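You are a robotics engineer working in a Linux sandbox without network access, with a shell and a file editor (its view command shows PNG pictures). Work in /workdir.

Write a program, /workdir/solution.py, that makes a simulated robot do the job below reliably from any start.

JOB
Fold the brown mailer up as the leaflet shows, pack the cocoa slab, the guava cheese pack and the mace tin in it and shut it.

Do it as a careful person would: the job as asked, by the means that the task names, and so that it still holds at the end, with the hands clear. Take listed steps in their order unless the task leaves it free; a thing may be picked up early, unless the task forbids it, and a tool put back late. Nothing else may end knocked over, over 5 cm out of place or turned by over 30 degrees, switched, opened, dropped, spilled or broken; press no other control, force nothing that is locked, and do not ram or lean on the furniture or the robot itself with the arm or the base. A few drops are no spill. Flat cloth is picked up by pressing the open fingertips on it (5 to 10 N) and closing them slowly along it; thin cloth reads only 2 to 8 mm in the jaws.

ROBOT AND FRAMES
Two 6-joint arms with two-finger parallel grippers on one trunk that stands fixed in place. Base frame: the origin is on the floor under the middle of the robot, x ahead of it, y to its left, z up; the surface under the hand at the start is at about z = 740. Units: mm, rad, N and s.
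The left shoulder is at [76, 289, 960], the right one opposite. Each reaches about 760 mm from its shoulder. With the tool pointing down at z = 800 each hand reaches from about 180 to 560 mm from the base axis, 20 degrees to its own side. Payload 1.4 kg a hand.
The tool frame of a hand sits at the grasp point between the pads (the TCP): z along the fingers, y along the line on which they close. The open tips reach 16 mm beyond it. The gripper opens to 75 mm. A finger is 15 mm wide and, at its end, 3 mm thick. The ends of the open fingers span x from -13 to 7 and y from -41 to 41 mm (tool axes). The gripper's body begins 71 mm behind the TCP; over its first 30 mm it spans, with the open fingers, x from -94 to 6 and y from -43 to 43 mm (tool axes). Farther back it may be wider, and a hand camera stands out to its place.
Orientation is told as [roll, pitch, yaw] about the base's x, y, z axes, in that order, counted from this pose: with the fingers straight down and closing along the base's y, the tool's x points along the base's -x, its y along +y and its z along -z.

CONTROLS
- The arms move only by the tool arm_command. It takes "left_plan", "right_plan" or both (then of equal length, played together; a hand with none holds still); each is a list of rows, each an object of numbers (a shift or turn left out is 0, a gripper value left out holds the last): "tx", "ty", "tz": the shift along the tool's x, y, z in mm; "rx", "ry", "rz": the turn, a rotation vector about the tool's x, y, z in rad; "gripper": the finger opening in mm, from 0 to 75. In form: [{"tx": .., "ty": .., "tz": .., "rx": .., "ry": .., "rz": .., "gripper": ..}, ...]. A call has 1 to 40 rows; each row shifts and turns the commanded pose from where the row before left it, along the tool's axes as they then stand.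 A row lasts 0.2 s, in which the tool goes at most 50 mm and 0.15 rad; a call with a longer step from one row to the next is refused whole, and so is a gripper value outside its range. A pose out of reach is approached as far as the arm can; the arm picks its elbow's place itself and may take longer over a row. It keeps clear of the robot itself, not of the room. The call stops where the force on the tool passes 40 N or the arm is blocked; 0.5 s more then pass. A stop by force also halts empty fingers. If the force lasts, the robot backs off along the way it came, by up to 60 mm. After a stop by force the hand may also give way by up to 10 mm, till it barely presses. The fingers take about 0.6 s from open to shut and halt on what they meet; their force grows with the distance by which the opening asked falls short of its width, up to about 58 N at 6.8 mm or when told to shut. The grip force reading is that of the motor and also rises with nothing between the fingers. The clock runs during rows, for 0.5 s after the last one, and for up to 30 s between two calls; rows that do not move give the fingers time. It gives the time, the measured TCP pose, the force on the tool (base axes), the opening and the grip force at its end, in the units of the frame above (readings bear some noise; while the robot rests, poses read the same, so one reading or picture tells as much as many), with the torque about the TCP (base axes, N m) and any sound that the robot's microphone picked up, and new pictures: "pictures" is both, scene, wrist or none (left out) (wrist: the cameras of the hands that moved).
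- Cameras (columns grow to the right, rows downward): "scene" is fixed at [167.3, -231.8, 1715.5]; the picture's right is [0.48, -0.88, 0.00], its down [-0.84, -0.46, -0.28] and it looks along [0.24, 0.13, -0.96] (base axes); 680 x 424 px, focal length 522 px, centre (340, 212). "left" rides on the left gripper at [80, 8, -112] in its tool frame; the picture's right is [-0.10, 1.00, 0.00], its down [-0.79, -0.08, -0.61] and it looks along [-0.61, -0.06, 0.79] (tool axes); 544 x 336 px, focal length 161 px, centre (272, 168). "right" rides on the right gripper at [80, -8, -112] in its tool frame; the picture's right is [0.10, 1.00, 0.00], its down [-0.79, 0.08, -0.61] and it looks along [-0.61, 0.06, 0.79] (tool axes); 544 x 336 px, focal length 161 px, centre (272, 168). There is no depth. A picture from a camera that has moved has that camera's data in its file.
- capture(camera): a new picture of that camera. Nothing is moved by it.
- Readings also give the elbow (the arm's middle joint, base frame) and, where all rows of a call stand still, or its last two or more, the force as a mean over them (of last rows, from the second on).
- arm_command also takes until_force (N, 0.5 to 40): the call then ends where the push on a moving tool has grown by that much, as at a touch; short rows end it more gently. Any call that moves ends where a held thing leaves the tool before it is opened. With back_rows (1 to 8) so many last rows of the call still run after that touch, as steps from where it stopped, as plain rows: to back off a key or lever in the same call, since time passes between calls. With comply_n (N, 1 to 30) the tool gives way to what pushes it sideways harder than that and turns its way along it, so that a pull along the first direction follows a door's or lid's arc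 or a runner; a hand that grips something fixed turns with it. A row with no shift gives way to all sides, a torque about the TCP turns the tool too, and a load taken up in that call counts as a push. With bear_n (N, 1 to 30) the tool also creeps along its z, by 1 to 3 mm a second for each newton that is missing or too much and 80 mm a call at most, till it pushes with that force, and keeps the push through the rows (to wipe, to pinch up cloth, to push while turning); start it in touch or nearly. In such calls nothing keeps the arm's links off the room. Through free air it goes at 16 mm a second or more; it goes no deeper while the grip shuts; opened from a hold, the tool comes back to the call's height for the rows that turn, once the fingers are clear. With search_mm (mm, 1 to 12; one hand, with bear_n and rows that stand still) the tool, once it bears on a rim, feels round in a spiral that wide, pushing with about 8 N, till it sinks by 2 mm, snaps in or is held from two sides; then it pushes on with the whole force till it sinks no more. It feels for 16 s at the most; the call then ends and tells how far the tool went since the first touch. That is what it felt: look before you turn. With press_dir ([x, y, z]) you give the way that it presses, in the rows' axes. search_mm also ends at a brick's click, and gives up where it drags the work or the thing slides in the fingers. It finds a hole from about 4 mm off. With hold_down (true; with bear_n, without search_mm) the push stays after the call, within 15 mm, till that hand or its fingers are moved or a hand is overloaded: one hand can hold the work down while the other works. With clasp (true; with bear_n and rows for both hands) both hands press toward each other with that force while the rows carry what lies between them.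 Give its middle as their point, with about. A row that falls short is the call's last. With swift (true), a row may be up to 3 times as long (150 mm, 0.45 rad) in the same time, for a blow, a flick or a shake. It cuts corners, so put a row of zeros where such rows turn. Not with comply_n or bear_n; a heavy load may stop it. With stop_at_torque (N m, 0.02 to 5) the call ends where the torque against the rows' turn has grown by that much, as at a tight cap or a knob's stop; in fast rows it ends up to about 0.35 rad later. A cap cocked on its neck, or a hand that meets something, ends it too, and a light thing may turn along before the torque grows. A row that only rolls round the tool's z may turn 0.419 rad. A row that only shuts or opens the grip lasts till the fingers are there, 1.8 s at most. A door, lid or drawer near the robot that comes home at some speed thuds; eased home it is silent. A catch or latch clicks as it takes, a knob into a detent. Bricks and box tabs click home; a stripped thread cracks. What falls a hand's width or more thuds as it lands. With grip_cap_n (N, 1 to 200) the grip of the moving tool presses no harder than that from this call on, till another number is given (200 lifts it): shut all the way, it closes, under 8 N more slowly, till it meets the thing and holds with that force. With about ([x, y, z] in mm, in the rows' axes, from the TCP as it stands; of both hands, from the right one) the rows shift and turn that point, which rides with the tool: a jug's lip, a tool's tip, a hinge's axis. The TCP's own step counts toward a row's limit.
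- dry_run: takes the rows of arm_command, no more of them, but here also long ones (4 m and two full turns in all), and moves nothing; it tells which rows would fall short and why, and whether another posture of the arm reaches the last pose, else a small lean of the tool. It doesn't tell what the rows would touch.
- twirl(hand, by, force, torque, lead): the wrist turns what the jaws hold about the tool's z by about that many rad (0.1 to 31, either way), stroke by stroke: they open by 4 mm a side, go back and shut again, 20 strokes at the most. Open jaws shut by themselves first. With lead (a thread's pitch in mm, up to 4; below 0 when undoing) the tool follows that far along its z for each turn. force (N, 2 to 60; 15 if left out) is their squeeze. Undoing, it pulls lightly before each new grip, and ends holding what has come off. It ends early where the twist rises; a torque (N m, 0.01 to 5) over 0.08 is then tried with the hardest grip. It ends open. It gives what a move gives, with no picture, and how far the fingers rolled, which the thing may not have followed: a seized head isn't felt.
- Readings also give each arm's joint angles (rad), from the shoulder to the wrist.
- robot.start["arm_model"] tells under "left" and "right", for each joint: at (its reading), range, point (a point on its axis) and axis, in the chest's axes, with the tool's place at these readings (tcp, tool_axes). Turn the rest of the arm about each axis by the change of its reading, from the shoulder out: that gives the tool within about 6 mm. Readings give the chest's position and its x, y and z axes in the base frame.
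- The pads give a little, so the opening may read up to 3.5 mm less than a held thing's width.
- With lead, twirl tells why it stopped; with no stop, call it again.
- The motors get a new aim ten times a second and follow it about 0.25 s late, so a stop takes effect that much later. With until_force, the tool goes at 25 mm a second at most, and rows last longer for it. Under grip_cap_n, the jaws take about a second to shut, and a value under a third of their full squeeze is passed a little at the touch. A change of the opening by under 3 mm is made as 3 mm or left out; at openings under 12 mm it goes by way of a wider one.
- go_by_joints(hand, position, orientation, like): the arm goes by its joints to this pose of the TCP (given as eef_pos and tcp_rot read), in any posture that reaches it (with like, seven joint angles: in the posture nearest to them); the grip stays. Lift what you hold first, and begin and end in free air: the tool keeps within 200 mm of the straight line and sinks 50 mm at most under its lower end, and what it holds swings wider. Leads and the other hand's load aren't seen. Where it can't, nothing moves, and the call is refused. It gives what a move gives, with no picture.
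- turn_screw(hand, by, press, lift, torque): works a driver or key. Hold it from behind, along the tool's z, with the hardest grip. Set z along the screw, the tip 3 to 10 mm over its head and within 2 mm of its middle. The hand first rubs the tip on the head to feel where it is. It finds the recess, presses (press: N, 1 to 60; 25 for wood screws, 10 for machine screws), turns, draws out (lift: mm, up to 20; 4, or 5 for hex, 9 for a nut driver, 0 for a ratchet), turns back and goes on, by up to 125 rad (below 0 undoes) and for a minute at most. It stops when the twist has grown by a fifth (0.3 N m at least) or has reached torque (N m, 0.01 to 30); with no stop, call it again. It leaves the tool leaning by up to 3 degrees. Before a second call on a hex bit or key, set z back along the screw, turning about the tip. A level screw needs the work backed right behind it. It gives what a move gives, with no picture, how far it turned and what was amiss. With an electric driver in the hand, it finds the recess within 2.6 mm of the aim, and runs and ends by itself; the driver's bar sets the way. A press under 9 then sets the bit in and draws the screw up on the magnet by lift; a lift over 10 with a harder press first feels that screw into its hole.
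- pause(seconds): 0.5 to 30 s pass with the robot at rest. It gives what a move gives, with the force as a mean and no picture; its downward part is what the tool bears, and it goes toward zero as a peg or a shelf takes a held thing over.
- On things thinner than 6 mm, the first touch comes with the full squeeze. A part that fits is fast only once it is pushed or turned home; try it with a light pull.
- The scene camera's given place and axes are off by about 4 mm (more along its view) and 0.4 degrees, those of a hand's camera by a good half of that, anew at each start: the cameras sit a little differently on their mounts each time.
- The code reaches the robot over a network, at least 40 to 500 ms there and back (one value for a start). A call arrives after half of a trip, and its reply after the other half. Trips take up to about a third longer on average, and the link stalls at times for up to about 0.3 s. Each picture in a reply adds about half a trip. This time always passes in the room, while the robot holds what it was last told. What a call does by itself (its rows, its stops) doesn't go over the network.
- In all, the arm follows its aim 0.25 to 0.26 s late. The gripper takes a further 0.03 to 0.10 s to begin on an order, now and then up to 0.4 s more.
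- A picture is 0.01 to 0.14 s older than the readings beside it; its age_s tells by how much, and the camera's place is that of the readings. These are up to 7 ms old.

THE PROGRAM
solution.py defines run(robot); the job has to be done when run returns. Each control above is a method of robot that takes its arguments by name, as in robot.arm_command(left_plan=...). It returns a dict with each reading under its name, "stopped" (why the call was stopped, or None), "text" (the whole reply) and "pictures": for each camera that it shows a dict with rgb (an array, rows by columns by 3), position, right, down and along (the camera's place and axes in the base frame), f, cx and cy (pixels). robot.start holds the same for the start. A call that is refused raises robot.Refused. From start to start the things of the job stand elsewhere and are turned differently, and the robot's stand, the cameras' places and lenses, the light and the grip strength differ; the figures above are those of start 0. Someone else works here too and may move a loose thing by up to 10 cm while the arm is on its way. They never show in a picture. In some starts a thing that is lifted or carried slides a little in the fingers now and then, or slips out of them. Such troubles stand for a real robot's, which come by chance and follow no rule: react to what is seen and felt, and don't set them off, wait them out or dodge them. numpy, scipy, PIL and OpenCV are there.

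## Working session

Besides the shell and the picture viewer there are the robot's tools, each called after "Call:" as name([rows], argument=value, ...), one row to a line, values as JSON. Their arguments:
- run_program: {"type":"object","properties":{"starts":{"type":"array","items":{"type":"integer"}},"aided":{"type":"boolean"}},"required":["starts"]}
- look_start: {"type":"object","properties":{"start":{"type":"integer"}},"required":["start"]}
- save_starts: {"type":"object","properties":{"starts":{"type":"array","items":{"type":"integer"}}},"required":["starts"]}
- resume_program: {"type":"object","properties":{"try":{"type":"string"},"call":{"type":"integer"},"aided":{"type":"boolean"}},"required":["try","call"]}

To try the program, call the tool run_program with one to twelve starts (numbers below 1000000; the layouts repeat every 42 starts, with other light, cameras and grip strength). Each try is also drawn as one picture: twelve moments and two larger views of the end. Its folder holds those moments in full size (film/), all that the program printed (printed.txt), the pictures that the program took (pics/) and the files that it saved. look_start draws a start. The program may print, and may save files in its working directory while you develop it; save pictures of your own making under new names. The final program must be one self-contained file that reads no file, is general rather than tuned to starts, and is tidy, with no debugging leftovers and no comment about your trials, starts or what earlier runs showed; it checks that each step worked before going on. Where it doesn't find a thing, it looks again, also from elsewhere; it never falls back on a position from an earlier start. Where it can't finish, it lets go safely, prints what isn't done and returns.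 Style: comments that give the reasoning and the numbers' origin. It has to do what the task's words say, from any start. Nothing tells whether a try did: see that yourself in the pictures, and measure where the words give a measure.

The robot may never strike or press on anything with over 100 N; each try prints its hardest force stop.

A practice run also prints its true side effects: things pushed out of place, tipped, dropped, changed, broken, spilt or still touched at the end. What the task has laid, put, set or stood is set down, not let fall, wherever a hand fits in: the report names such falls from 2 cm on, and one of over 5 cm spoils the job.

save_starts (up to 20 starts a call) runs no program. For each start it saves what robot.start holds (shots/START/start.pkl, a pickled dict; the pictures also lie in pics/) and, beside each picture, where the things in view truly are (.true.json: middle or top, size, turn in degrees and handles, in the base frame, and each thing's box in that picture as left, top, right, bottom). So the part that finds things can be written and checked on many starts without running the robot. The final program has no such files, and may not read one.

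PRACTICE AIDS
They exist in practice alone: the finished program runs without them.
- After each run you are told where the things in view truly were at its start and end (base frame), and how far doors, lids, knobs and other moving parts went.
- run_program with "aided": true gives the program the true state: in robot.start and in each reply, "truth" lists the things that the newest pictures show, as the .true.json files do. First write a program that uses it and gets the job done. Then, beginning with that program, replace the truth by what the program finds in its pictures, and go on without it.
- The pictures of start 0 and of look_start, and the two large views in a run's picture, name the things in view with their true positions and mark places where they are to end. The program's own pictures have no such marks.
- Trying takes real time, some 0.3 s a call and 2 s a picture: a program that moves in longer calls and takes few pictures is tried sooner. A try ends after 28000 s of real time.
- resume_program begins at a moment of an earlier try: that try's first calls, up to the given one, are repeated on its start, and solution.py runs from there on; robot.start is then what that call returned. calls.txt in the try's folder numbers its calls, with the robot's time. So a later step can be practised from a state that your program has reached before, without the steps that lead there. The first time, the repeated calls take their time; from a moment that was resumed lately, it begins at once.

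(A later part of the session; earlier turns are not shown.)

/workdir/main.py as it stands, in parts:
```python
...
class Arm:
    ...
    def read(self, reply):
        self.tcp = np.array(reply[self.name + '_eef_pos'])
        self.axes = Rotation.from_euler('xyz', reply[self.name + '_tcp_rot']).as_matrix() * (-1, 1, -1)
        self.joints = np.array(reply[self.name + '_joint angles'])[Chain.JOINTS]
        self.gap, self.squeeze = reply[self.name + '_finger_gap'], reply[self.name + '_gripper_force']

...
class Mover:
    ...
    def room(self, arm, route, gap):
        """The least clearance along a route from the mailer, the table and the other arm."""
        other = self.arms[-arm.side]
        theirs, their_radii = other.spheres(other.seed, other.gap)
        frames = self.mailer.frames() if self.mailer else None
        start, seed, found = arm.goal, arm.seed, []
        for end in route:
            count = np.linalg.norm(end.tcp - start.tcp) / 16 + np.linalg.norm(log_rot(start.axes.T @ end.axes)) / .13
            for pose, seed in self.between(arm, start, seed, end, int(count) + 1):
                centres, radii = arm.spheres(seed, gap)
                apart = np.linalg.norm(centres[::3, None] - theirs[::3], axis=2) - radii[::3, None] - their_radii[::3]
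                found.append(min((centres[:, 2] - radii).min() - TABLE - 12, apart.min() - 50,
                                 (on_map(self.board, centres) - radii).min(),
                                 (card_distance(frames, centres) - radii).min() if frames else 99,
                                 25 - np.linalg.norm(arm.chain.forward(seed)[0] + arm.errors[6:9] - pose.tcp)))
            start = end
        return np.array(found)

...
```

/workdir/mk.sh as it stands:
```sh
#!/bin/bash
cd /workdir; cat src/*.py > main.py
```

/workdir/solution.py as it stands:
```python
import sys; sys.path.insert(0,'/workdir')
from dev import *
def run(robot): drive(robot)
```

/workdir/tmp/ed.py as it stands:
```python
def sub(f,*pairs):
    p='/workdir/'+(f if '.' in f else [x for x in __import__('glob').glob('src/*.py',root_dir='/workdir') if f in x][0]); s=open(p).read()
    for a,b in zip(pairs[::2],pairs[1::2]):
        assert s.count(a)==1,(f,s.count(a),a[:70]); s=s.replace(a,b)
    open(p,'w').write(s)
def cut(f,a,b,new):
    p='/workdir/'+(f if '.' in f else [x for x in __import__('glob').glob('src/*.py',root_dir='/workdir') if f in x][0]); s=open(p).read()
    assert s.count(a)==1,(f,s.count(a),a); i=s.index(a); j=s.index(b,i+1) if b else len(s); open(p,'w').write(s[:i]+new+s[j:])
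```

```bash
cd /workdir && cat src/80_fold.py
```

```text
# ---------------------------------------------------------------- folding the box

FRONT_CREASE, BACK_CREASE = vec(0, -FLOOR_V, CARD / 2), vec(0, FLOOR_V, CARD / 2)
SIDE_CREASE = vec(FLOOR_U, 0, CARD / 2)

# Closed fingers that pin the card down, each clear of the panel being raised meanwhile.
PIN_FOR_FRONT = Pose(vec(25, 28, CARD), attitude(vec(-.7, 0, -1), -EY), 0)
PIN_FOR_BACK = Pose(vec(25, -15, CARD), attitude(vec(-.3, 0, -1), EX), 0, vec(6, 0, 16))
PIN_OUTSIDE = Pose(vec(137, 0, CARD), attitude(vec(-.7, 0, -1), -EY), 0)
# The jaws across the upright front wall; the higher grip also clears a finished side wall.
LOW_PINCH = Pose(vec(45, -FLOOR_V, 42), aimed(40, 0, 0), 0)
HIGH_PINCH = Pose(vec(42, -FLOOR_V, 50), aimed(46, 0, 0), 0)


def risen(out, angle):
    """Along a panel that has risen by this angle from the direction out, and the way it goes on."""
    return out * cos(angle) + UP * sin(angle), UP * cos(angle) - out * sin(angle)


def fingertip(gap, which):
    """The point of one finger (which = 1 or -1, along the tool's y)."""
    return vec(6, which * gap / 2, 16)


def straddle(tilt, lean=0):
    """Jaws that close along v, pointing toward the lid by tilt and inward by lean.  Finger 1 is in front."""
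    return attitude(vec(0, sin(tilt), -cos(tilt)), EX) @ turn(EY, -lean)


def rocker(tilt, width, gap=None):
    """The rear fingertip on the floor just behind the front crease, with the jaws this wide."""
    return Pose(vec(35, 3 - FLOOR_V, CARD), straddle(tilt), gap, vec(0, -width / 2, 16))


def wall_shapes(wall, ears):
    """What the front or back wall may look like.  Once it has been pushed far enough to stand,
    its ears have met the flat side walls and are bent back."""
    return [{**shape, **dict.fromkeys((wall + ' ear+', wall + ' ear-'), np.interp(shape[wall], [66, 86], [0, ears]))}
            for shape in anywhere(wall, 0, 118)]


def behind_front(angle, force=0, beyond=0):
    """The front finger of the open jaws against the outside of the front wall."""
    along, onward = risen(-EY, angle)
    reach = np.interp(angle, [4, 22, 45, 90, 150], [62, 57, 52, 52, 54]) + beyond
    return Pose(FRONT_CREASE + EX * 24 + along * reach, straddle(np.interp(angle, [0, 45], [16, 22]), 22),
                75, fingertip(75, 1), onward * force)


def behind_back(angle, force=0, low=False):
    """Closed fingers, from the side, behind the back wall and what hangs on it.  They bear on
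    the flap, where little force is needed, or low on the lid; past upright, on the wall itself."""
    along, onward = risen(EY, angle)
    if low:
        u, reach = np.interp(angle, [45, 90, 120], [52, 50, 45]), np.interp(angle, [50, 95, 120], [84, 80, 57])
        behind = np.interp(angle, [30, 90, 150], [4, 1.5, 3])
    else:
        u, reach = np.interp(angle, [15, 45, 90], [35, 40, 45]), np.interp(angle, [40, 92, 120], [172, 165, 57])
        behind = np.interp(angle, [15, 45, 90, 150], [22, 11, 1.5, 3])
    elevation = np.interp(angle, [15, 30, 80, 115], [25, 18, 17, 45])
    return Pose(BACK_CREASE + EX * u + along * reach - onward * behind, aimed(elevation, 0, 90),
                0, fingertip(0, 1), onward * force)


def scheduled(table, angle):
    """The attitude at this angle, from rows of (angle, elevation, azimuth, roll)."""
    angles, *columns = np.array(table).T
    return aimed(*(np.interp(angle, angles, column) for column in columns))


# Attitudes that keep the hand off the card and the wrist within its range while an ear swings in.
EAR_ATTITUDES = {
    'back': [(-20, 40, 0, 80), (40, 45, 10, 80), (70, 40, 20, 80), (100, 35, 30, 80), (125, 32, 45, 80), (150, 30, 50, 80)],
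    'front': [(-20, 50, 30, 110), (10, 50, 40, 90), (40, 45, 40, 80), (70, 40, 50, 60), (100, 35, 50, 40),
              (125, 35, 40, 30), (150, 40, 20, 20)]}


def behind_ear(wall, angle, force=0):
    """Closed fingers low on an ear's outside; pushed higher up, it would jam on the floor."""
    end = 1 if wall == 'back' else -1
    along, onward = vec(cos(angle), -end * sin(angle), 0), vec(-sin(angle), -end * cos(angle), 0)
    return Pose(vec(EAR_U, 53 * end, 13) + 39 * along - 6 * onward, scheduled(EAR_ATTITUDES[wall], angle),
                0, force=onward * force)


def side_creases(side):
    return [sided(name, side) for name in ('outer', 'top', 'inner')]


def side_shapes(side, bends):
    return [dict(zip(side_creases(side), (outer, *bend))) for outer in range(0, 92, 3) for bend in bends]


def fork(point, tilt, lean, width, which, force):
    """Jaws that close across a side wall, pointing inward by tilt and toward the lid by lean.
    Finger 1 is the upper or inner one."""
    return Pose(point + EY * 5, aimed(90 - tilt, 0, 90) @ turn(EY, -lean), width, fingertip(width, which), force)


def under_side(angle, force=0):
    """The upper finger under the side's three panels, which rise as one."""
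    along, onward = risen(EX, angle)
    return fork(SIDE_CREASE + along * np.interp(angle, [2, 20, 50], [104, 106, 100]), np.interp(angle, [30, 94], [55, 45]),
                np.interp(angle, [5, 50], [0, 42]), np.interp(angle, [32, 80], [0, 45]), 1, onward * force)


def over_top(angle, force=0):
    """The same finger, going round the top of the upright outer wall."""
    along, onward = risen(EX, angle)
    return fork(SIDE_CREASE + UP * WALL + along * 35.5, 45, 42, 45, 1, onward * force)


def against_side(angle, force=0):
    """The lower finger against an outer wall whose inner wall is already bent over."""
    along, onward = risen(EX, angle)
    return fork(SIDE_CREASE + along * 53 - onward * 2, 45, 42, 45, -1, onward * force)


def astride(z, width, gap=None, tilt=0, force=(0, 0, 0)):
    """The outer fingertip against the upright outer wall at height z, the other finger inside."""
    return fork(vec(FLOOR_U + 2.2, 0, z), tilt, 42, width, -1, vec(*force)).but(gap=width if gap is None else gap)


# The creases of a side's top and inner wall, from straight to rolled in.
SIDE_BENDS = [(2, 2), (20, 8), (45, 15), (52, 35), (52, 55), (52, 70), (58, 90), (70, 109)]
WALL_GRIP = astride(30, 9, 0)
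ON_RIDGE = Pose(vec(78, -10, RIM + 2), aimed(88, 0, 0), 0)


class Folder(Clearer):
    """Folds the walls.  A crease that is held at some angle for 15 to 25 s springs back to
    about 0.6 of it, so walls and ears are pushed to about 150 degrees to rest upright."""

    def __init__(self, robot):
        super().__init__(robot)
        self.locked = set()  # sides whose tab has clicked home

    def pin(self, side, pose, force, blind=False):
        (self.travel if blind else self.approach)(side, pose.shifted(0, 0, 70))
        self.arms[side].holding = pose
        self.move(side, touch(pose, force), 60)

    def unpin(self, side):
        arm = self.arms[side]
        self.move(side, [arm.holding, arm.holding.shifted(0, 0, 80)], 120)
        arm.holding = None

    def shut_on(self, side, poses, width, force):
        """Shut the jaws during these poses, and make sure that they hold card of this width."""
        self.move(side, poses, grip_cap_n=force)
        if abs(self.arms[side].gap - width) > 1.8:
            raise Mishap('the jaws missed the card')

    def hold(self, side, grip, down=0):
        """Hold the box by its front wall or by a locked side wall, and bring it back to its
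        work place if it has strayed.  The jaws also set the front wall upright."""
        arm = self.arms[side]
        if arm.holding and arm.gap < 1:
            self.let_go(side)
        if not arm.holding and grip is WALL_GRIP:
            self.approach(side, grip.but(gap=40).shifted(0, 0, 60), wherever=True)
            self.move(side, [grip.but(gap=40)], 80)
            self.shut_on(side, [grip] * 7, 9, 20)
        elif not arm.holding:
            def across():
                return grip.turned(EX, 90 - self.angle('front'), FRONT_CREASE)

            self.approach(side, across().but(gap=46).backed(50).shifted(0, 0, 25), wherever=True)
            self.move(side, [across().but(gap=46)], 80)
            self.shut_on(side, [across()] * 7, CARD, 20)
            self.expect({'front': 90}, 3)
        arm.holding = grip
        if self.astray(14, 4):
            spin = self.work.axes @ self.mailer.axes.T
            arm.frame = Mailer(self.work.origin + spin @ (arm.frame.origin - self.mailer.origin), spin @ arm.frame.axes)
            self.move(side, [grip] * 2, 40)
            self.believe(-side, self.mailer.at(*self.work.origin[:2], self.work.yaw))
        self.move(side, [grip.pressing(down)] * 2)

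    def release(self, side):
        arm = self.arms[side]
        if arm.holding:
            opened = arm.holding.but(gap=40)
            way = ([opened.shifted(0, 0, 60), opened.shifted(90, 0, 70)] if arm.holding is WALL_GRIP
                   else [opened.backed(60).shifted(0, 0, 20)])
            self.move(side, [arm.holding] + [opened] * 3 + way, 120)
            arm.holding = None

    def grip_of(self, side):
        """How this hand can hold the box as far as it is folded."""
        return HIGH_PINCH if len(self.locked) == 2 else WALL_GRIP if side in self.locked else LOW_PINCH

    def bring_back(self):
        """Return a mailer that has strayed to its work place."""
        if self.angle('front') < 60:
            return self.drag()
        side = next(iter(self.locked)) if len(self.locked) == 1 else self.hand_for(self.mailer)
        self.release(-side)
        self.stand_by(-side)
        self.hold(side, self.grip_of(side))
        self.release(side)
        self.look(side, FROM_CORNER)

    def insist(self, what, attempt, measure, done, tries=6):
        """Persist with a step that needs the mailer at its work place."""
        self.persist(what, lambda: self.bring_back() if self.astray() else attempt(), done, tries, measure)

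    def stand_by(self, side):
        self.travel(side, Pose(vec(240, -10, 140), aimed(70, 0, 45), 0))

    # Front and back wall

    def prise_front(self, side):
        """No finger fits under the flat card.  So one fingertip presses the floor, the other
        finger grips the front wall's cut edge, and the hand rocks back and lifts it."""
        arm = self.arms[side]
        self.stand_by(-side)
        self.approach(side, rocker(2.5, 75, 75).shifted(0, 0, 25))
        self.look(side, rocker(2.5, 75).shifted(0, 0, 14))
        self.move(side, touch(rocker(2.5, 75), 15), 60)
        self.move(side, [rocker(2.5, 73, 0).pressing(15)] * 4, grip_cap_n=12)
        tilt = 2.5
        for further in -10, -24:
            if arm.gap > 54:  # much less than the wall's height: the edge has slipped
                tilt = further
                self.move(side, [rocker(tilt, arm.gap).pressing(15)])
        if arm.gap > 54:
            self.wait(2)
        width = arm.gap
        self.move(side, [rocker(tilt * .5, width).pressing(15), rocker(tilt * .45, width, 75).pressing(3),
                         rocker(tilt * .45, width), rocker(tilt * .4, width).shifted(0, 0, 10),
                         rocker(tilt * .2, 75).shifted(0, 0, 40)])

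    def measure_front(self, side):
        self.look(side, facing(vec(50, -60, 10), aimed(45, 0, 90), 130), wall_shapes('front', -22))

    def push_front(self, side):
        self.stand_by(side)
        self.pin(-side, PIN_FOR_FRONT, 26)
        start = max(3, self.angle('front') - 15)
        self.approach(side, behind_front(start, beyond=15).shifted(0, 0, 40))
        self.move(side, [behind_front(start, beyond=15), behind_front(start + 1)], 50)
        self.sweep(side, behind_front, (start + 1, 0), (max(45, start + 10), 3), (100, 4.5), (135, 6), (152, 14))
        self.wait(25)
        self.sweep(side, behind_front, (152, 3), (80, 0))
        self.move(side, [behind_front(75).shifted(0, -5, 50)])
        self.unpin(-side)
        self.stand_by(-side)

    def raise_front(self):
        side = -self.lead_side
        self.insist('the front wall would not stand',
                    lambda: self.push_front(side) if self.angle('front') > 8 else self.prise_front(side),
                    partial(self.measure_front, side), lambda: self.angle('front') > 72, 24)

    def measure_back(self, side):
        self.expect({'lid': 0, 'flap': 0})
        self.look(side, facing(vec(50, 70, 50), aimed(40, 0, 90), 170), wall_shapes('back', -15))

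    def lift_back(self, side):
        """The other hand tips the blank by its front wall, so that a finger gets under the flap."""
        self.stand_by(side)
        self.hold(-side, LOW_PINCH)
        under = Pose(vec(30, 226, 4), aimed(36, 0, 90), 0, fingertip(0, 1))
        self.approach(side, under.shifted(100, -5, 35))
        tipped = [LOW_PINCH.turned(EY, angle, EX * 128) for angle in (0, 7, 14)]
        self.move(-side, tipped[1:], 60)
        self.move(side, [under.shifted(70, 0, 0), under], 80)
        self.move(side, [behind_back(15)], 60, other=tipped[::-1])
        self.release(-side)
        self.pin(-side, PIN_FOR_BACK, 22, blind=True)  # the blank is still propped on the finger
        # Beyond 78 degrees the flap would meet the hand that pins the floor.
        self.sweep(side, behind_back, (15, .5), (50, 1.1), (82, 1.2))
        self.wait(6)
        self.sweep(side, behind_back, (82, 1), (30, 0))
        self.move(side, [behind_back(28).shifted(130, 0, 10)])
        self.unpin(-side)

    def push_back(self, side):
        self.stand_by(side)
        self.pin(-side, PIN_OUTSIDE, 26)
        start = min(self.angle('back') - 15, 70)
        self.approach(side, behind_back(start).shifted(110, 0, 10))
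        self.move(side, [behind_back(start)])
        self.sweep(side, behind_back, (start, 0), (95, 1.5), (135, 5), (150, 13))
        self.wait(20)
        self.sweep(side, partial(behind_back, low=True), (150, 4), (80, 0))
        self.move(side, [behind_back(75, low=True).shifted(110, 0, 20)])
        self.unpin(-side)

    def raise_back(self):
        side = self.lead_side
        self.insist('the back wall would not stand',
                    lambda: self.push_back(side) if self.angle('back') > 28 else self.lift_back(side),
                    partial(self.measure_back, side), lambda: self.angle('back') > 83, 8)

    def square_up(self, side):
        """With both walls up the box is short, and can be shifted away from the trunk."""
        def room(x):
            return on_map(self.board, np.array([vec(x + 200, y, 0) for y in range(-200, 201, 20)])).min()

        def shift():
            self.stand_by(-side)
            self.hold(side, LOW_PINCH)
            self.look(-side, FROM_CORNER)

        self.work = self.mailer.at(max(range(370, 391, 5), key=lambda x: (min(room(x), 10), x)), 0, -90)
        self.persist('the box could not be set square', shift, lambda: not self.astray(14, 5))

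    # Ears and side walls

    def push_ear(self, side, wall):
        name, path = sided(wall + ' ear', side), partial(behind_ear, wall)
        self.hold(-side, self.grip_of(-side), 8)
        start = min(self.angle(name), 70) - 30
        self.approach(side, path(start).shifted(50, 0, 45))
        self.move(side, [path(start).shifted(20, 0, 12), path(start)], 80)
        self.sweep(side, path, (start, 0), (max(50, start + 10), 1.8), (95, 2.5), (150, 3.5))
        self.wait(15)
        self.sweep(side, path, (150, 2), (70, 0))
        self.move(side, [path(70).shifted(60, 0, 45)], 120)
        self.expect({name: 90})

    def measure_ear(self, side, wall):
        self.look(side, facing(vec(80, 0, 30), aimed(50, 10, 80), 130),
                  anywhere('back', 50, 110), anywhere(sided(wall + ' ear', side), -40, 130))

    def right_back(self, side):
        """An ear leaves its wall leaning out, and would then keep the side wall's top from closing.
        But from 91 degrees on the lid's wing would catch the rising side, so the wall is nudged
        up from below, far from its crease."""
        self.hold(-side, LOW_PINCH, 8)
        start, aim = self.angle('back') - 10, 87
        self.approach(side, behind_back(start).shifted(110, 0, 10))
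        self.move(side, [behind_back(start)], 120)
        for _ in range(4):
            self.move(side, [behind_back(angle) for angle in (aim - 5, aim, aim, aim, 79)], 40)
            if not self.see(side, anywhere('back', 60, 100)) or self.angle('back') > 86:
                break
            aim += min(88 - self.angle('back'), 3)
        self.move(side, [behind_back(75).shifted(120, 0, 10)])
        if self.angle('back') < 83:
            raise Mishap('the back wall still leans')

    def get_under(self, side):
        """The holder tips the box until the finger can slip under the flat side's end."""
        holder, grip = -side, self.grip_of(-side)
        self.approach(side, under_side(2).shifted(65, 0, 50))
        pivot, most = (FLOOR_U + CARD / 2, 7) if holder in self.locked else (128, 11)
        tipped = [grip.turned(EY, angle, EX * pivot) for angle in (0, most / 2, most)]
        self.move(holder, tipped[1:], 60)
        self.move(side, [under_side(2).shifted(50, 0, 0), under_side(2).shifted(-8, 0, 0)], 80)
        self.move(holder, tipped[1::-1] + [grip.pressing(8)], 60)

    def raise_side(self, side, start):
        """Swing the straight side up on the finger, with a look half way and one at the top."""
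        creases, half = side_creases(side), max(45, start + 10)
        self.sweep(side, under_side, (start, 0), (half, 1))
        if self.see(side, side_shapes(side, [(0, 0), (8, 7)])) and self.angle(creases[0]) < half - 20:
            raise Mishap('the finger is not under the side')
        self.sweep(side, under_side, (half, 1), (94, 1.4))
        self.expect(dict(zip(creases, (90, 10, 8))), 2)
        if not self.locked and self.see(side, anywhere('back', 60, 100)) and self.angle('back') < 82:
            self.sweep(side, under_side, (94, 0), (25, 0))
            raise Mishap('the side has knocked the back wall')

    def roll_side(self, side, outer, bent):
        """Raise the outer wall and roll the inner one over the ears, into the fork of the jaws.
        After an earlier try the outer wall has risen, and the inner one may be bent over."""
        holder, start = -side, max(3, outer - 20)
        grip = HIGH_PINCH if self.locked and bent > 60 else self.grip_of(holder)
        self.hold(holder, grip, 8 * (outer > 12))
        if bent > 60:
            self.approach(side, against_side(start).shifted(50, 0, 20))
            self.sweep(side, against_side, (start, 0), (90, 2))
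        else:
            if outer > 12:
                self.approach(side, under_side(start).shifted(65, 0, 10))
            else:
                self.get_under(side)
            self.raise_side(side, start)
            self.move(side, [over_top(angle, 3) for angle in (105, 118, 132, 145)], 40)
        if grip is WALL_GRIP:
            self.release(holder)  # there is no room for it beside the upright fork
        self.move(side, [astride(55, 45, tilt=30, force=(-2, 0, -2.5)), astride(55, 45, tilt=20, force=(-1, 0, -3)),
                         astride(55, 45, tilt=10, force=(0, 0, -3)), astride(55, 45, force=(0, 0, -3))], 40)
        self.move(side, [astride(38, 45, force=(0, 0, -2.5)), astride(15, 45, force=(0, 0, -2))], 40)

    def stroke_side(self, side, width):
        """Grip the double wall lightly and pull it down until the tab clicks or the pads slide.
        The wall gives with a snap, so the grip often comes out too hard; it is then taken anew,
        with a corrected width (8.5 N per mm).  Returns that width."""
        arm, clicks = self.arms[side], self.clicks
        for _ in range(5):
            self.move(side, [astride(20, 9, 13.5)] * 2 + [astride(28, 9, 13.5)] * 2)
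            grip = astride(28, 9, width)
            self.move(side, [grip] * 4)
            width = min(width + np.clip((arm.squeeze - 12) / 8.5, -.6, .3), 9.6)
            if 6 < arm.squeeze < 18 or self.clicks > clicks:
                break
        for down in 12, 17, 22:
            if self.clicks == clicks and self.where(side, grip.tool).point[2] > 17:
                self.move(side, [grip.pressing(down)] * 2)
        self.move(side, [grip.shifted(0, 0, -6)])
        return width

    def squeeze_side(self, side):
        """A hard squeeze low down brings the tab to its slot, but the pads then keep the inner
        wall from sinking.  So a light stroke follows, and both are repeated until the tab clicks."""
        arm, clicks, light = self.arms[side], self.clicks, 7.8
        for force in 30, 36, 42, 42, 42:
            widths = [w for w in (40, 33, 26, 20, 15, 11) if w < arm.gap] + [10] * 5
            self.move(side, [astride(16, width, 0) for width in widths], 60, grip_cap_n=force)
            if 7 < arm.gap < 10 and self.clicks == clicks:
                light = self.stroke_side(side, light)
            if arm.gap < 7 or self.clicks > clicks:  # under 7 mm it is no double wall
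                return
            self.move(side, [astride(18, 9, arm.gap + 5)] * 2)

    def measure_side(self, side):
        if side not in self.locked:
            self.release(-side)
            self.look(side, FROM_CORNER, anywhere('back', 60, 100), side_shapes(side, SIDE_BENDS))

    def lock_side(self, side):
        """One try at rolling a side wall in until its tab clicks.  A press on the ridge levels it,
        and also sends home a tab that has only just entered its slot."""
        if not self.locked and self.angle('back') < 85:
            self.right_back(side)
        outer, top, inner = map(self.angle, side_creases(side))
        clicks = self.clicks
        if outer > 75:
            self.approach(side, WALL_GRIP.but(gap=45).shifted(0, 0, 60))
            self.move(side, [astride(16, 20, 45)], 80)
        else:
            self.expect(dict(zip(side_creases(side), (outer, top, inner))))
            self.roll_side(side, outer, top + inner)
        self.squeeze_side(side)
        # Without the click the wall may spring open, so the jaws make room for it.
        width = 26 if self.clicks > clicks else 70
        self.move(side, [astride(20, part, width) for part in np.linspace(9, width, 4)] + [astride(100, width)], 80)
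        if self.clicks == clicks:
            self.measure_side(side)
            if self.angle(sided('outer', side)) < 82:
                return
        ears = [sided(wall + ' ear', side) for wall in ('front', 'back')]
        self.expect({**dict.fromkeys(ears + ['front', 'back'], 89), **dict(zip(side_creases(side), (90, 86, 94)))}, .5)
        self.approach(side, ON_RIDGE.shifted(0, 0, 45), wherever=True)
        self.move(side, touch(ON_RIDGE, 20) + [ON_RIDGE.pressing(20)] * 4, 60)
        self.move(side, [ON_RIDGE, ON_RIDGE.shifted(0, 0, 40)], 80)

    def fold_side(self, side):
        def check():
            if self.clicks > clicks:
                self.locked.add(side)
            self.measure_side(side)

        for wall in 'back', 'front':  # the other way round, the finger would flick the front ear out
            self.insist(f'a {wall} ear would not stay in', partial(self.push_ear, side, wall),
                        partial(self.measure_ear, side, wall), lambda: self.angle(sided(wall + ' ear', side)) > 72)
        clicks = self.clicks
        self.insist('a side wall would not lock', partial(self.lock_side, side), check, lambda: side in self.locked)
        self.release(-side)
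```

```bash
cd /workdir && cat > tmp/e99.py <<'EOF'
from ed import *
sub('50_', "                apart = np.linalg.norm(centres[::3", "                spaces = np.linalg.norm(centres[::3", "apart.min() - 50", "spaces.min() - 50")
EOF
cd tmp && python3 e99.py && cd .. && ./mk.sh && cp main.py tmp/main_099.py && cp main.py solution.py && python3 - <<'EOF'
import ast,re,collections
s=open('/workdir/solution.py').read(); t=ast.parse(s)
cnt=collections.Counter(re.findall(r'[A-Za-z_]\w*',s))
defs=[n.name for n in ast.walk(t) if isinstance(n,(ast.FunctionDef,ast.ClassDef))]
defs+=[x.id for n in t.body if isinstance(n,ast.Assign) for tt in n.targets for x in ast.walk(tt) if isinstance(x,ast.Name)]
defs+=[a.asname or a.name for n in t.body if isinstance(n,(ast.Import,ast.ImportFrom)) for a in n.names]
print([d for d in defs if cnt[d]<2]); print(max(map(len,s.splitlines())), re.findall(r'open\(|truth|pickle',s))
EOF
```

```text
['run', 'FLAP']
135 ['truth']
```

Call:
run_program(starts=[246,229,222,223,224,226,227,234,237,239,241,242])

```text
start 246: the program ran to its end; ended at 1074 s after 466 calls; force stops 0; side effects: none; picture: runs/099_start246/film.png
truly, at the start (base frame, mm): brown mailer middle [269.0, -56.0, 741.0], turned -138.0 degrees; cocoa slab middle [241.0, 285.0, 748.0], turned -178.0 degrees; brown mailer inside top [271.0, -59.0, 743.0], turned -138.0 degrees; guava cheese pack middle [378.0, 276.0, 748.0], turned 177.0 degrees; mace tin middle [264.0, -390.0, 748.0], turned 46.0 degrees; brown mailer back wall middle [324.0, -119.0, 741.0], turned to -0.0 degrees (shut 90.0, open 0.0); brown mailer right back ear middle [247.0, -186.0, 741.0], turned to 0.0 degrees (shut 90.0, open 0.0); brown mailer lid middle [379.0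, -180.0, 741.0], turned to -0.0 degrees (shut 90.0, open 0.0); brown mailer right lid wing middle [307.0, -244.0, 741.0], turned to 0.0 degrees (shut 90.0, open 0.0); brown mailer right outer wall middle [182.0, -133.0, 741.0], turned to -0.0 degrees (shut 90.0, open 0.0); brown mailer left front ear middle [290.0, 74.0, 741.0], turned to -0.0 degrees (shut 90.0, open 0.0); brown mailer right wall top middle [155.0, -157.0, 741.0], turned to -0.0 degrees (shut 90.0, open 0.0); brown mailer left back ear middle [400.0, -49.0, 741.0], turned to 0.0 degrees (shut 90.0, open 0.0); brown mailer front wall middle [213.0, 7.0, 741.0], turned to 0.0 degrees (shut 90.0, open 0.0); brown mailer left lid wing middle [451.0, -116.0, 741.0], turned to 0.0 degrees (shut 90.0, open 0.0); brown mailer tuck flap middle [431.0, -239.0, 741.0], turned to -0.0 degrees (shut 90.0, open 0.0)
truly, at the end (base frame, mm): mace tin middle [389.0, -1.0, 783.0], turned 92.0 degrees; brown mailer left wall top middle [393.0, 79.0, 806.0], turned to 92.9 degrees (shut 90.0, open 0.0); brown mailer right wall top middle [395.0, -82.0, 807.0], turned to 88.6 degrees (shut 90.0, open 0.0); brown mailer left outer wall middle [393.0, 82.0, 774.0], turned to 89.6 degrees (shut 90.0, open 0.0); brown mailer left inner wall middle [393.0, 75.0, 775.0], turned to 86.5 degrees (shut 90.0, open 0.0); brown mailer right outer wall middle [395.0, -85.0, 774.0], turned to 89.6 degrees (shut 90.0, open 0.0); brown mailer right front ear middle [365.0, -82.0, 773.0], turned to 89.4 degrees (shut 90.0, open 0.0); brown mailer left lid wing middle [394.0, 68.0, 781.0], turned to 95.4 degrees (shut 90.0, open 0.0); brown mailer right inner wall middle [395.0, -78.0, 775.0], turned to 90.8 degrees (shut 90.0,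 open 0.0); brown mailer lid middle [394.0, -1.0, 804.0], turned to 91.5 degrees (shut 90.0, open 0.0); brown mailer front wall middle [342.0, -2.0, 774.0], turned to 89.2 degrees (shut 90.0, open 0.0); brown mailer tuck flap middle [345.0, -2.0, 773.0], turned to 88.1 degrees (shut 90.0, open 0.0); brown mailer back wall middle [444.0, -1.0, 774.0], turned to 91.2 degrees (shut 90.0, open 0.0)
truly, parts that move: brown mailer back wall turns from 90 (shut) to 0 (open) degrees: -0 at the start, -1.2 to 150.7 on the way, 91.2 at the end; brown mailer right back ear turns from 90 (shut) to 0 (open) degrees: 0 at the start, -38.2 to 166.2 on the way, 89.5 at the end; brown mailer lid turns from 90 (shut) to 0 (open) degrees: -0 at the start, -8.6 to 91.5 on the way, 91.5 at the end; brown mailer right lid wing turns from 90 (shut) to 0 (open) degrees: 0 at the start, 0 to 172 on the way, 95.4 at the end; brown mailer right outer wall turns from 90 (shut) to 0 (open) degrees: -0 at the start, -0 to 90.4 on the way, 89.6 at the end; brown mailer left front ear turns from 90 (shut) to 0 (open) degrees: -0 at the start, -50.3 to 137.3 on the way, 89.4 at the end; brown mailer right wall top turns from 90 (shut) to 0 (open) degrees: -0 at the start, -0 to 98.9 on the way, 88.6 at the end; brown mailer left back ear turns from 90 (shut) to 0 (open) degrees: 0 at the start, -38.2 to 160 on the way, 89.5 at the end
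The mailer is folded, packed and shut.

start 229: the program ran to its end; ended at 1132 s after 498 calls; force stops 0; side effects: none; picture: runs/099_start229/film.png
truly, at the start (base frame, mm): brown mailer middle [312.0, -224.0, 741.0], turned 75.0 degrees; cocoa slab middle [391.0, 84.0, 748.0], turned -180.0 degrees; brown mailer inside top [308.0, -223.0, 743.0], turned 75.0 degrees; guava cheese pack middle [299.0, 148.0, 748.0], turned 171.0 degrees; mace tin middle [326.0, -498.0, 748.0], turned 122.0 degrees; brown mailer right inner wall middle [360.0, -43.0, 741.0], turned to -0.0 degrees (shut 90.0, open 0.0); brown mailer right back ear middle [259.0, -103.0, 741.0], turned to 0.0 degrees (shut 90.0, open 0.0); brown mailer left outer wall middle [283.0, -336.0, 741.0], turned to -0.0 degrees (shut 90.0, open 0.0); brown mailer right wall top middle [351.0, -77.0, 741.0], turned to -0.0 degrees (shut 90.0, open 0.0); brown mailer left wall top middle [273.0, -371.0, 741.0], turned to -0.0 degrees (shut 90.0, open 0.0); brown mailer left back ear middle [206.0, -302.0, 741.0], turned to 0.0 degrees (shut 90.0, open 0.0); brown mailer right outer wall middle [342.0, -112.0, 741.0], turned to -0.0 degrees (shut 90.0, open 0.0); brown mailer right lid wing middle [176.0, -89.0, 741.0], turned to 0.0 degrees (shut 90.0, open 0.0); brown mailer left front ear middle [366.0, -344.0, 741.0], turned to -0.0 degrees (shut 90.0, open 0.0); brown mailer left inner wall middle [264.0, -404.0, 741.0], turned to -0.0 degrees (shut 90.0, open 0.0); brown mailer back wall middle [231.0, -202.0, 741.0], turned to -0.0 degrees (shut 90.0, open 0.0)
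truly, at the end (base frame, mm): mace tin middle [405.0, 0.0, 783.0], turned -91.0 degrees; brown mailer left wall top middle [405.0, 81.0, 807.0], turned to 89.8 degrees (shut 90.0, open 0.0); brown mailer right wall top middle [404.0, -79.0, 807.0], turned to 87.6 degrees (shut 90.0, open 0.0); brown mailer left outer wall middle [405.0, 84.0, 774.0], turned to 89.6 degrees (shut 90.0, open 0.0); brown mailer right outer wall middle [404.0, -83.0, 774.0], turned to 89.6 degrees (shut 90.0, open 0.0); brown mailer right front ear middle [374.0, -79.0, 773.0], turned to 89.4 degrees (shut 90.0, open 0.0); brown mailer left inner wall middle [405.0, 77.0, 775.0], turned to 89.5 degrees (shut 90.0, open 0.0); brown mailer right inner wall middle [404.0, -76.0, 775.0], turned to 91.8 degrees (shut 90.0, open 0.0); brown mailer left lid wing middle [406.0, 71.0, 781.0], turned to 95.5 degrees (shut 90.0, open 0.0); brown mailer lid middle [404.0, 1.0, 804.0], turned to 91.5 degrees (shut 90.0, open 0.0); brown mailer front wall middle [352.0, 1.0, 774.0], turned to 89.2 degrees (shut 90.0, open 0.0); brown mailer tuck flap middle [355.0, 1.0, 773.0], turned to 88.1 degrees (shut 90.0, open 0.0); brown mailer back wall middle [455.0, 0.0, 774.0], turned to 91.2 degrees (shut 90.0, open 0.0); leaflet middle [717.0, -162.0, 873.0], turned -96.0 degrees
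truly, parts that move: brown mailer right inner wall turns from 90 (shut) to 0 (open) degrees: -0 at the start, -0 to 109.9 on the way, 91.8 at the end; brown mailer right back ear turns from 90 (shut) to 0 (open) degrees: 0 at the start, -49.1 to 169.4 on the way, 89.5 at the end; brown mailer left outer wall turns from 90 (shut) to 0 (open) degrees: -0 at the start, -0 to 90.4 on the way, 89.6 at the end; brown mailer right wall top turns from 90 (shut) to 0 (open) degrees: -0 at the start, -0 to 98.8 on the way, 87.6 at the end; brown mailer left wall top turns from 90 (shut) to 0 (open) degrees: -0 at the start, -0 to 99 on the way, 89.8 at the end; brown mailer left back ear turns from 90 (shut) to 0 (open) degrees: 0 at the start, -49.1 to 158.4 on the way, 89.5 at the end; brown mailer right outer wall turns from 90 (shut) to 0 (open) degrees: -0 at the start, -0 to 90.4 on the way, 89.6 at the end; brown mailer right lid wing turns from 90 (shut) to 0 (open) degrees: 0 at the start, 0 to 172 on the way, 95.3 at the end
The mailer is folded, packed and shut.

start 222: the program ran to its end; ended at 1053 s after 485 calls; force stops 0; side effects: none; picture: runs/099_start222/film.png
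truly, at the start (base frame, mm): brown mailer middle [495.0, 35.0, 741.0], turned 74.0 degrees; cocoa slab middle [373.0, 252.0, 748.0], turned -40.0 degrees; brown mailer inside top [491.0, 36.0, 743.0], turned 74.0 degrees; guava cheese pack middle [574.0, 335.0, 748.0], turned -129.0 degrees; mace tin middle [329.0, -132.0, 748.0], turned 113.0 degrees; brown mailer right lid wing middle [363.0, 174.0, 741.0], turned to 0.0 degrees (shut 90.0, open 0.0); brown mailer left lid wing middle [309.0, -10.0, 741.0], turned to 0.0 degrees (shut 90.0, open 0.0); brown mailer right back ear middle [445.0, 157.0, 741.0], turned to 0.0 degrees (shut 90.0, open 0.0); brown mailer tuck flap middle [260.0, 104.0, 741.0], turned to -0.0 degrees (shut 90.0, open 0.0); brown mailer lid middle [335.0, 82.0, 741.0], turned to -0.0 degrees (shut 90.0, open 0.0); brown mailer left back ear middle [387.0, -40.0, 741.0], turned to 0.0 degrees (shut 90.0, open 0.0); brown mailer back wall middle [414.0, 59.0, 741.0], turned to -0.0 degrees (shut 90.0, open 0.0); brown mailer right wall top middle [538.0, 181.0, 741.0], turned to -0.0 degrees (shut 90.0, open 0.0); brown mailer right inner wall middle [548.0, 214.0, 741.0], turned to -0.0 degrees (shut 90.0, open 0.0); brown mailer right outer wall middle [528.0, 146.0, 741.0], turned to -0.0 degrees (shut 90.0, open 0.0); brown mailer left wall top middle [452.0, -111.0, 741.0], turned to -0.0 degrees (shut 90.0, open 0.0)
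truly, at the end (base frame, mm): mace tin middle [402.0, 8.0, 783.0], turned 91.0 degrees; brown mailer left wall top middle [403.0, 90.0, 807.0], turned to 87.4 degrees (shut 90.0, open 0.0); brown mailer right wall top middle [404.0, -71.0, 807.0], turned to 88.6 degrees (shut 90.0, open 0.0); brown mailer left outer wall middle [403.0, 93.0, 774.0], turned to 89.6 degrees (shut 90.0, open 0.0); brown mailer left inner wall middle [403.0, 86.0, 775.0], turned to 92.0 degrees (shut 90.0, open 0.0); brown mailer left lid wing middle [405.0, 79.0, 781.0], turned to 95.3 degrees (shut 90.0, open 0.0); brown mailer right outer wall middle [404.0, -74.0, 774.0], turned to 89.6 degrees (shut 90.0, open 0.0); brown mailer right front ear middle [375.0, -71.0, 773.0], turned to 89.4 degrees (shut 90.0, open 0.0); brown mailer right inner wall middle [404.0, -67.0, 775.0], turned to 90.8 degrees (shut 90.0, open 0.0); brown mailer lid middle [404.0, 10.0, 804.0], turned to 91.5 degrees (shut 90.0, open 0.0); brown mailer front wall middle [352.0, 9.0, 774.0], turned to 89.2 degrees (shut 90.0, open 0.0); brown mailer tuck flap middle [355.0, 9.0, 773.0], turned to 88.1 degrees (shut 90.0, open 0.0); brown mailer back wall middle [455.0, 10.0, 774.0], turned to 91.2 degrees (shut 90.0, open 0.0)
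truly, parts that move: brown mailer right lid wing turns from 90 (shut) to 0 (open) degrees: 0 at the start, 0 to 172 on the way, 95.3 at the end; brown mailer left lid wing turns from 90 (shut) to 0 (open) degrees: 0 at the start, 0 to 172 on the way, 95.3 at the end; brown mailer right back ear turns from 90 (shut) to 0 (open) degrees: 0 at the start, -33.4 to 172 on the way, 89.5 at the end; brown mailer tuck flap turns from 90 (shut) to 0 (open) degrees: -0 at the start, -0.5 to 123 on the way, 88.1 at the end; brown mailer lid turns from 90 (shut) to 0 (open) degrees: -0 at the start, -10.1 to 91.5 on the way, 91.5 at the end; brown mailer left back ear turns from 90 (shut) to 0 (open) degrees: 0 at the start, -33.4 to 157.2 on the way, 89.4 at the end; brown mailer back wall turns from 90 (shut) to 0 (open) degrees: -0 at the start, -0.3 to 149.6 on the way, 91.2 at the end; brown mailer right wall top turns from 90 (shut) to 0 (open) degrees: -0 at the start, -0 to 98.7 on the way, 88.6 at the end
The mailer is folded, packed and shut.

start 223: the program ran to its end; ended at 1030 s after 453 calls; force stops 0; side effects: none; picture: runs/099_start223/film.png
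truly, at the start (base frame, mm): brown mailer middle [337.0, 82.0, 741.0], turned -71.0 degrees; cocoa slab middle [307.0, 332.0, 748.0], turned -24.0 degrees; brown mailer inside top [341.0, 83.0, 743.0], turned -71.0 degrees; guava cheese pack middle [550.0, 353.0, 748.0], turned -17.0 degrees; mace tin middle [541.0, -138.0, 748.0], turned 147.0 degrees; brown mailer right front ear middle [293.0, -42.0, 741.0], turned to -0.0 degrees (shut 90.0, open 0.0); brown mailer left inner wall middle [276.0, 258.0, 741.0], turned to -0.0 degrees (shut 90.0, open 0.0); brown mailer left back ear middle [382.0, 206.0, 741.0], turned to 0.0 degrees (shut 90.0, open 0.0); brown mailer left wall top middle [288.0, 225.0, 741.0], turned to -0.0 degrees (shut 90.0, open 0.0); brown mailer front wall middle [258.0, 55.0, 741.0], turned to 0.0 degrees (shut 90.0, open 0.0); brown mailer left lid wing middle [463.0, 227.0, 741.0], turned to 0.0 degrees (shut 90.0, open 0.0); brown mailer right outer wall middle [375.0, -28.0, 741.0], turned to -0.0 degrees (shut 90.0, open 0.0); brown mailer right wall top middle [387.0, -62.0, 741.0], turned to -0.0 degrees (shut 90.0, open 0.0); brown mailer left outer wall middle [300.0, 191.0, 741.0], turned to -0.0 degrees (shut 90.0, open 0.0); brown mailer right inner wall middle [398.0, -95.0, 741.0], turned to -0.0 degrees (shut 90.0, open 0.0); brown mailer right back ear middle [449.0, 12.0, 741.0], turned to 0.0 degrees (shut 90.0, open 0.0)
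truly, at the end (base frame, mm): mace tin middle [400.0, -2.0, 783.0], turned -92.0 degrees; brown mailer left wall top middle [398.0, 75.0, 807.0], turned to 88.0 degrees (shut 90.0, open 0.0); brown mailer right wall top middle [393.0, -85.0, 807.0], turned to 87.4 degrees (shut 90.0, open 0.0); brown mailer left outer wall middle [398.0, 79.0, 774.0], turned to 89.6 degrees (shut 90.0, open 0.0); brown mailer right outer wall middle [393.0, -88.0, 774.0], turned to 89.6 degrees (shut 90.0, open 0.0); brown mailer left inner wall middle [398.0, 71.0, 775.0], turned to 91.4 degrees (shut 90.0, open 0.0); brown mailer right front ear middle [364.0, -84.0, 773.0], turned to 89.4 degrees (shut 90.0, open 0.0); brown mailer left lid wing middle [399.0, 65.0, 780.0], turned to 95.2 degrees (shut 90.0, open 0.0); brown mailer right inner wall middle [393.0, -81.0, 775.0], turned to 91.9 degrees (shut 90.0, open 0.0); brown mailer right lid wing middle [395.0, -75.0, 781.0], turned to 95.4 degrees (shut 90.0, open 0.0); brown mailer lid middle [396.0, -5.0, 804.0], turned to 91.5 degrees (shut 90.0, open 0.0); brown mailer front wall middle [344.0, -3.0, 774.0], turned to 89.2 degrees (shut 90.0, open 0.0); brown mailer tuck flap middle [347.0, -4.0, 773.0], turned to 88.1 degrees (shut 90.0, open 0.0); brown mailer back wall middle [446.0, -6.0, 774.0], turned to 91.2 degrees (shut 90.0, open 0.0)
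truly, parts that move: brown mailer right front ear turns from 90 (shut) to 0 (open) degrees: -0 at the start, -59.2 to 141.7 on the way, 89.4 at the end; brown mailer left inner wall turns from 90 (shut) to 0 (open) degrees: -0 at the start, -0 to 110.7 on the way, 91.4 at the end; brown mailer left back ear turns from 90 (shut) to 0 (open) degrees: 0 at the start, -30.8 to 153.9 on the way, 89.5 at the end; brown mailer left wall top turns from 90 (shut) to 0 (open) degrees: -0 at the start, -0 to 99.3 on the way, 88 at the end; brown mailer front wall turns from 90 (shut) to 0 (open) degrees: 0 at the start, 0 to 155.2 on the way, 89.2 at the end; brown mailer left lid wing turns from 90 (shut) to 0 (open) degrees: 0 at the start, 0 to 172 on the way, 95.2 at the end; brown mailer right outer wall turns from 90 (shut) to 0 (open) degrees: -0 at the start, -0 to 90.4 on the way, 89.6 at the end; brown mailer right wall top turns from 90 (shut) to 0 (open) degrees: -0 at the start, -0 to 98.2 on the way, 87.4 at the end
The mailer is folded, packed and shut.

start 224: the program ran to its end; ended at 1080 s after 470 calls; force stops 0; side effects: none; picture: runs/099_start224/film.png
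truly, at the start (base frame, mm): brown mailer middle [485.0, -216.0, 741.0], turned -98.0 degrees; cocoa slab middle [456.0, 294.0, 748.0], turned -46.0 degrees; brown mailer inside top [489.0, -216.0, 743.0], turned -98.0 degrees; guava cheese pack middle [542.0, 80.0, 748.0], turned -81.0 degrees; mace tin middle [584.0, -426.0, 748.0], turned -149.0 degrees; brown mailer front wall middle [402.0, -204.0, 741.0], turned to 0.0 degrees (shut 90.0, open 0.0); brown mailer right front ear middle [388.0, -305.0, 741.0], turned to -0.0 degrees (shut 90.0, open 0.0); brown mailer left front ear middle [417.0, -102.0, 741.0], turned to -0.0 degrees (shut 90.0, open 0.0); brown mailer left inner wall middle [511.0, -31.0, 741.0], turned to -0.0 degrees (shut 90.0, open 0.0); brown mailer left wall top middle [506.0, -65.0, 741.0], turned to -0.0 degrees (shut 90.0, open 0.0); brown mailer right outer wall middle [468.0, -330.0, 741.0], turned to -0.0 degrees (shut 90.0, open 0.0); brown mailer right wall top middle [463.0, -366.0, 741.0], turned to -0.0 degrees (shut 90.0, open 0.0); brown mailer left outer wall middle [501.0, -101.0, 741.0], turned to -0.0 degrees (shut 90.0, open 0.0); brown mailer right inner wall middle [458.0, -400.0, 741.0], turned to -0.0 degrees (shut 90.0, open 0.0); brown mailer back wall middle [568.0, -227.0, 741.0], turned to -0.0 degrees (shut 90.0, open 0.0); brown mailer right back ear middle [552.0, -329.0, 741.0], turned to 0.0 degrees (shut 90.0, open 0.0)
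truly, at the end (base frame, mm): mace tin middle [366.0, 3.0, 783.0], turned -90.0 degrees; brown mailer left wall top middle [360.0, 89.0, 807.0], turned to 89.4 degrees (shut 90.0, open 0.0); brown mailer left outer wall middle [360.0, 92.0, 774.0], turned to 89.6 degrees (shut 90.0, open 0.0); brown mailer right wall top middle [361.0, -71.0, 807.0], turned to 89.4 degrees (shut 90.0, open 0.0); brown mailer left inner wall middle [360.0, 85.0, 775.0], turned to 90.0 degrees (shut 90.0, open 0.0); brown mailer left lid wing middle [362.0, 78.0, 781.0], turned to 96.1 degrees (shut 90.0, open 0.0); brown mailer right outer wall middle [361.0, -75.0, 774.0], turned to 89.6 degrees (shut 90.0, open 0.0); brown mailer right front ear middle [332.0, -71.0, 773.0], turned to 89.4 degrees (shut 90.0, open 0.0); brown mailer right inner wall middle [361.0, -67.0, 775.0], turned to 90.0 degrees (shut 90.0, open 0.0); brown mailer lid middle [361.0, 9.0, 804.0], turned to 91.5 degrees (shut 90.0, open 0.0); brown mailer tuck flap middle [312.0, 9.0, 773.0], turned to 88.1 degrees (shut 90.0, open 0.0); brown mailer front wall middle [309.0, 9.0, 774.0], turned to 89.2 degrees (shut 90.0, open 0.0); brown mailer back wall middle [411.0, 9.0, 774.0], turned to 91.1 degrees (shut 90.0, open 0.0)
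truly, parts that move: brown mailer front wall turns from 90 (shut) to 0 (open) degrees: 0 at the start, 0 to 151.5 on the way, 89.2 at the end; brown mailer right front ear turns from 90 (shut) to 0 (open) degrees: -0 at the start, -46.4 to 140.6 on the way, 89.4 at the end; brown mailer left front ear turns from 90 (shut) to 0 (open) degrees: -0 at the start, -46.4 to 137.9 on the way, 89.4 at the end; brown mailer left inner wall turns from 90 (shut) to 0 (open) degrees: -0 at the start, -0 to 110.2 on the way, 90 at the end; brown mailer left wall top turns from 90 (shut) to 0 (open) degrees: -0 at the start, -0 to 98.9 on the way, 89.4 at the end; brown mailer right outer wall turns from 90 (shut) to 0 (open) degrees: -0 at the start, -0.1 to 90.4 on the way, 89.6 at the end; brown mailer right wall top turns from 90 (shut) to 0 (open) degrees: -0 at the start, -0 to 98.3 on the way, 89.4 at the end; brown mailer left outer wall turns from 90 (shut) to 0 (open) degrees: -0 at the start, -0 to 90.4 on the way, 89.6 at the end
The mailer is folded, packed and shut.

start 226: the program ran to its end; ended at 1072 s after 490 calls; force stops 0; side effects: none; picture: runs/099_start226/film.png
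truly, at the start (base frame, mm): brown mailer middle [357.0, 69.0, 741.0], turned 145.0 degrees; cocoa slab middle [571.0, 196.0, 748.0], turned -14.0 degrees; brown mailer inside top [355.0, 66.0, 743.0], turned 145.0 degrees; guava cheese pack middle [337.0, 302.0, 748.0], turned 141.0 degrees; mace tin middle [286.0, -460.0, 748.0], turned -132.0 degrees; brown mailer lid middle [261.0, -67.0, 741.0], turned to -0.0 degrees (shut 90.0, open 0.0); brown mailer tuck flap middle [215.0, -131.0, 741.0], turned to -0.0 degrees (shut 90.0, open 0.0); brown mailer left lid wing middle [339.0, -122.0, 741.0], turned to 0.0 degrees (shut 90.0, open 0.0); brown mailer back wall middle [308.0, 0.0, 741.0], turned to -0.0 degrees (shut 90.0, open 0.0); brown mailer right lid wing middle [183.0, -11.0, 741.0], turned to 0.0 degrees (shut 90.0, open 0.0); brown mailer left back ear middle [393.0, -58.0, 741.0], turned to 0.0 degrees (shut 90.0, open 0.0); brown mailer right back ear middle [226.0, 61.0, 741.0], turned to 0.0 degrees (shut 90.0, open 0.0); brown mailer left outer wall middle [452.0, 1.0, 741.0], turned to -0.0 degrees (shut 90.0, open 0.0); brown mailer right outer wall middle [263.0, 136.0, 741.0], turned to -0.0 degrees (shut 90.0, open 0.0); brown mailer left wall top middle [481.0, -19.0, 741.0], turned to -0.0 degrees (shut 90.0, open 0.0); brown mailer right wall top middle [233.0, 157.0, 741.0], turned to -0.0 degrees (shut 90.0, open 0.0)
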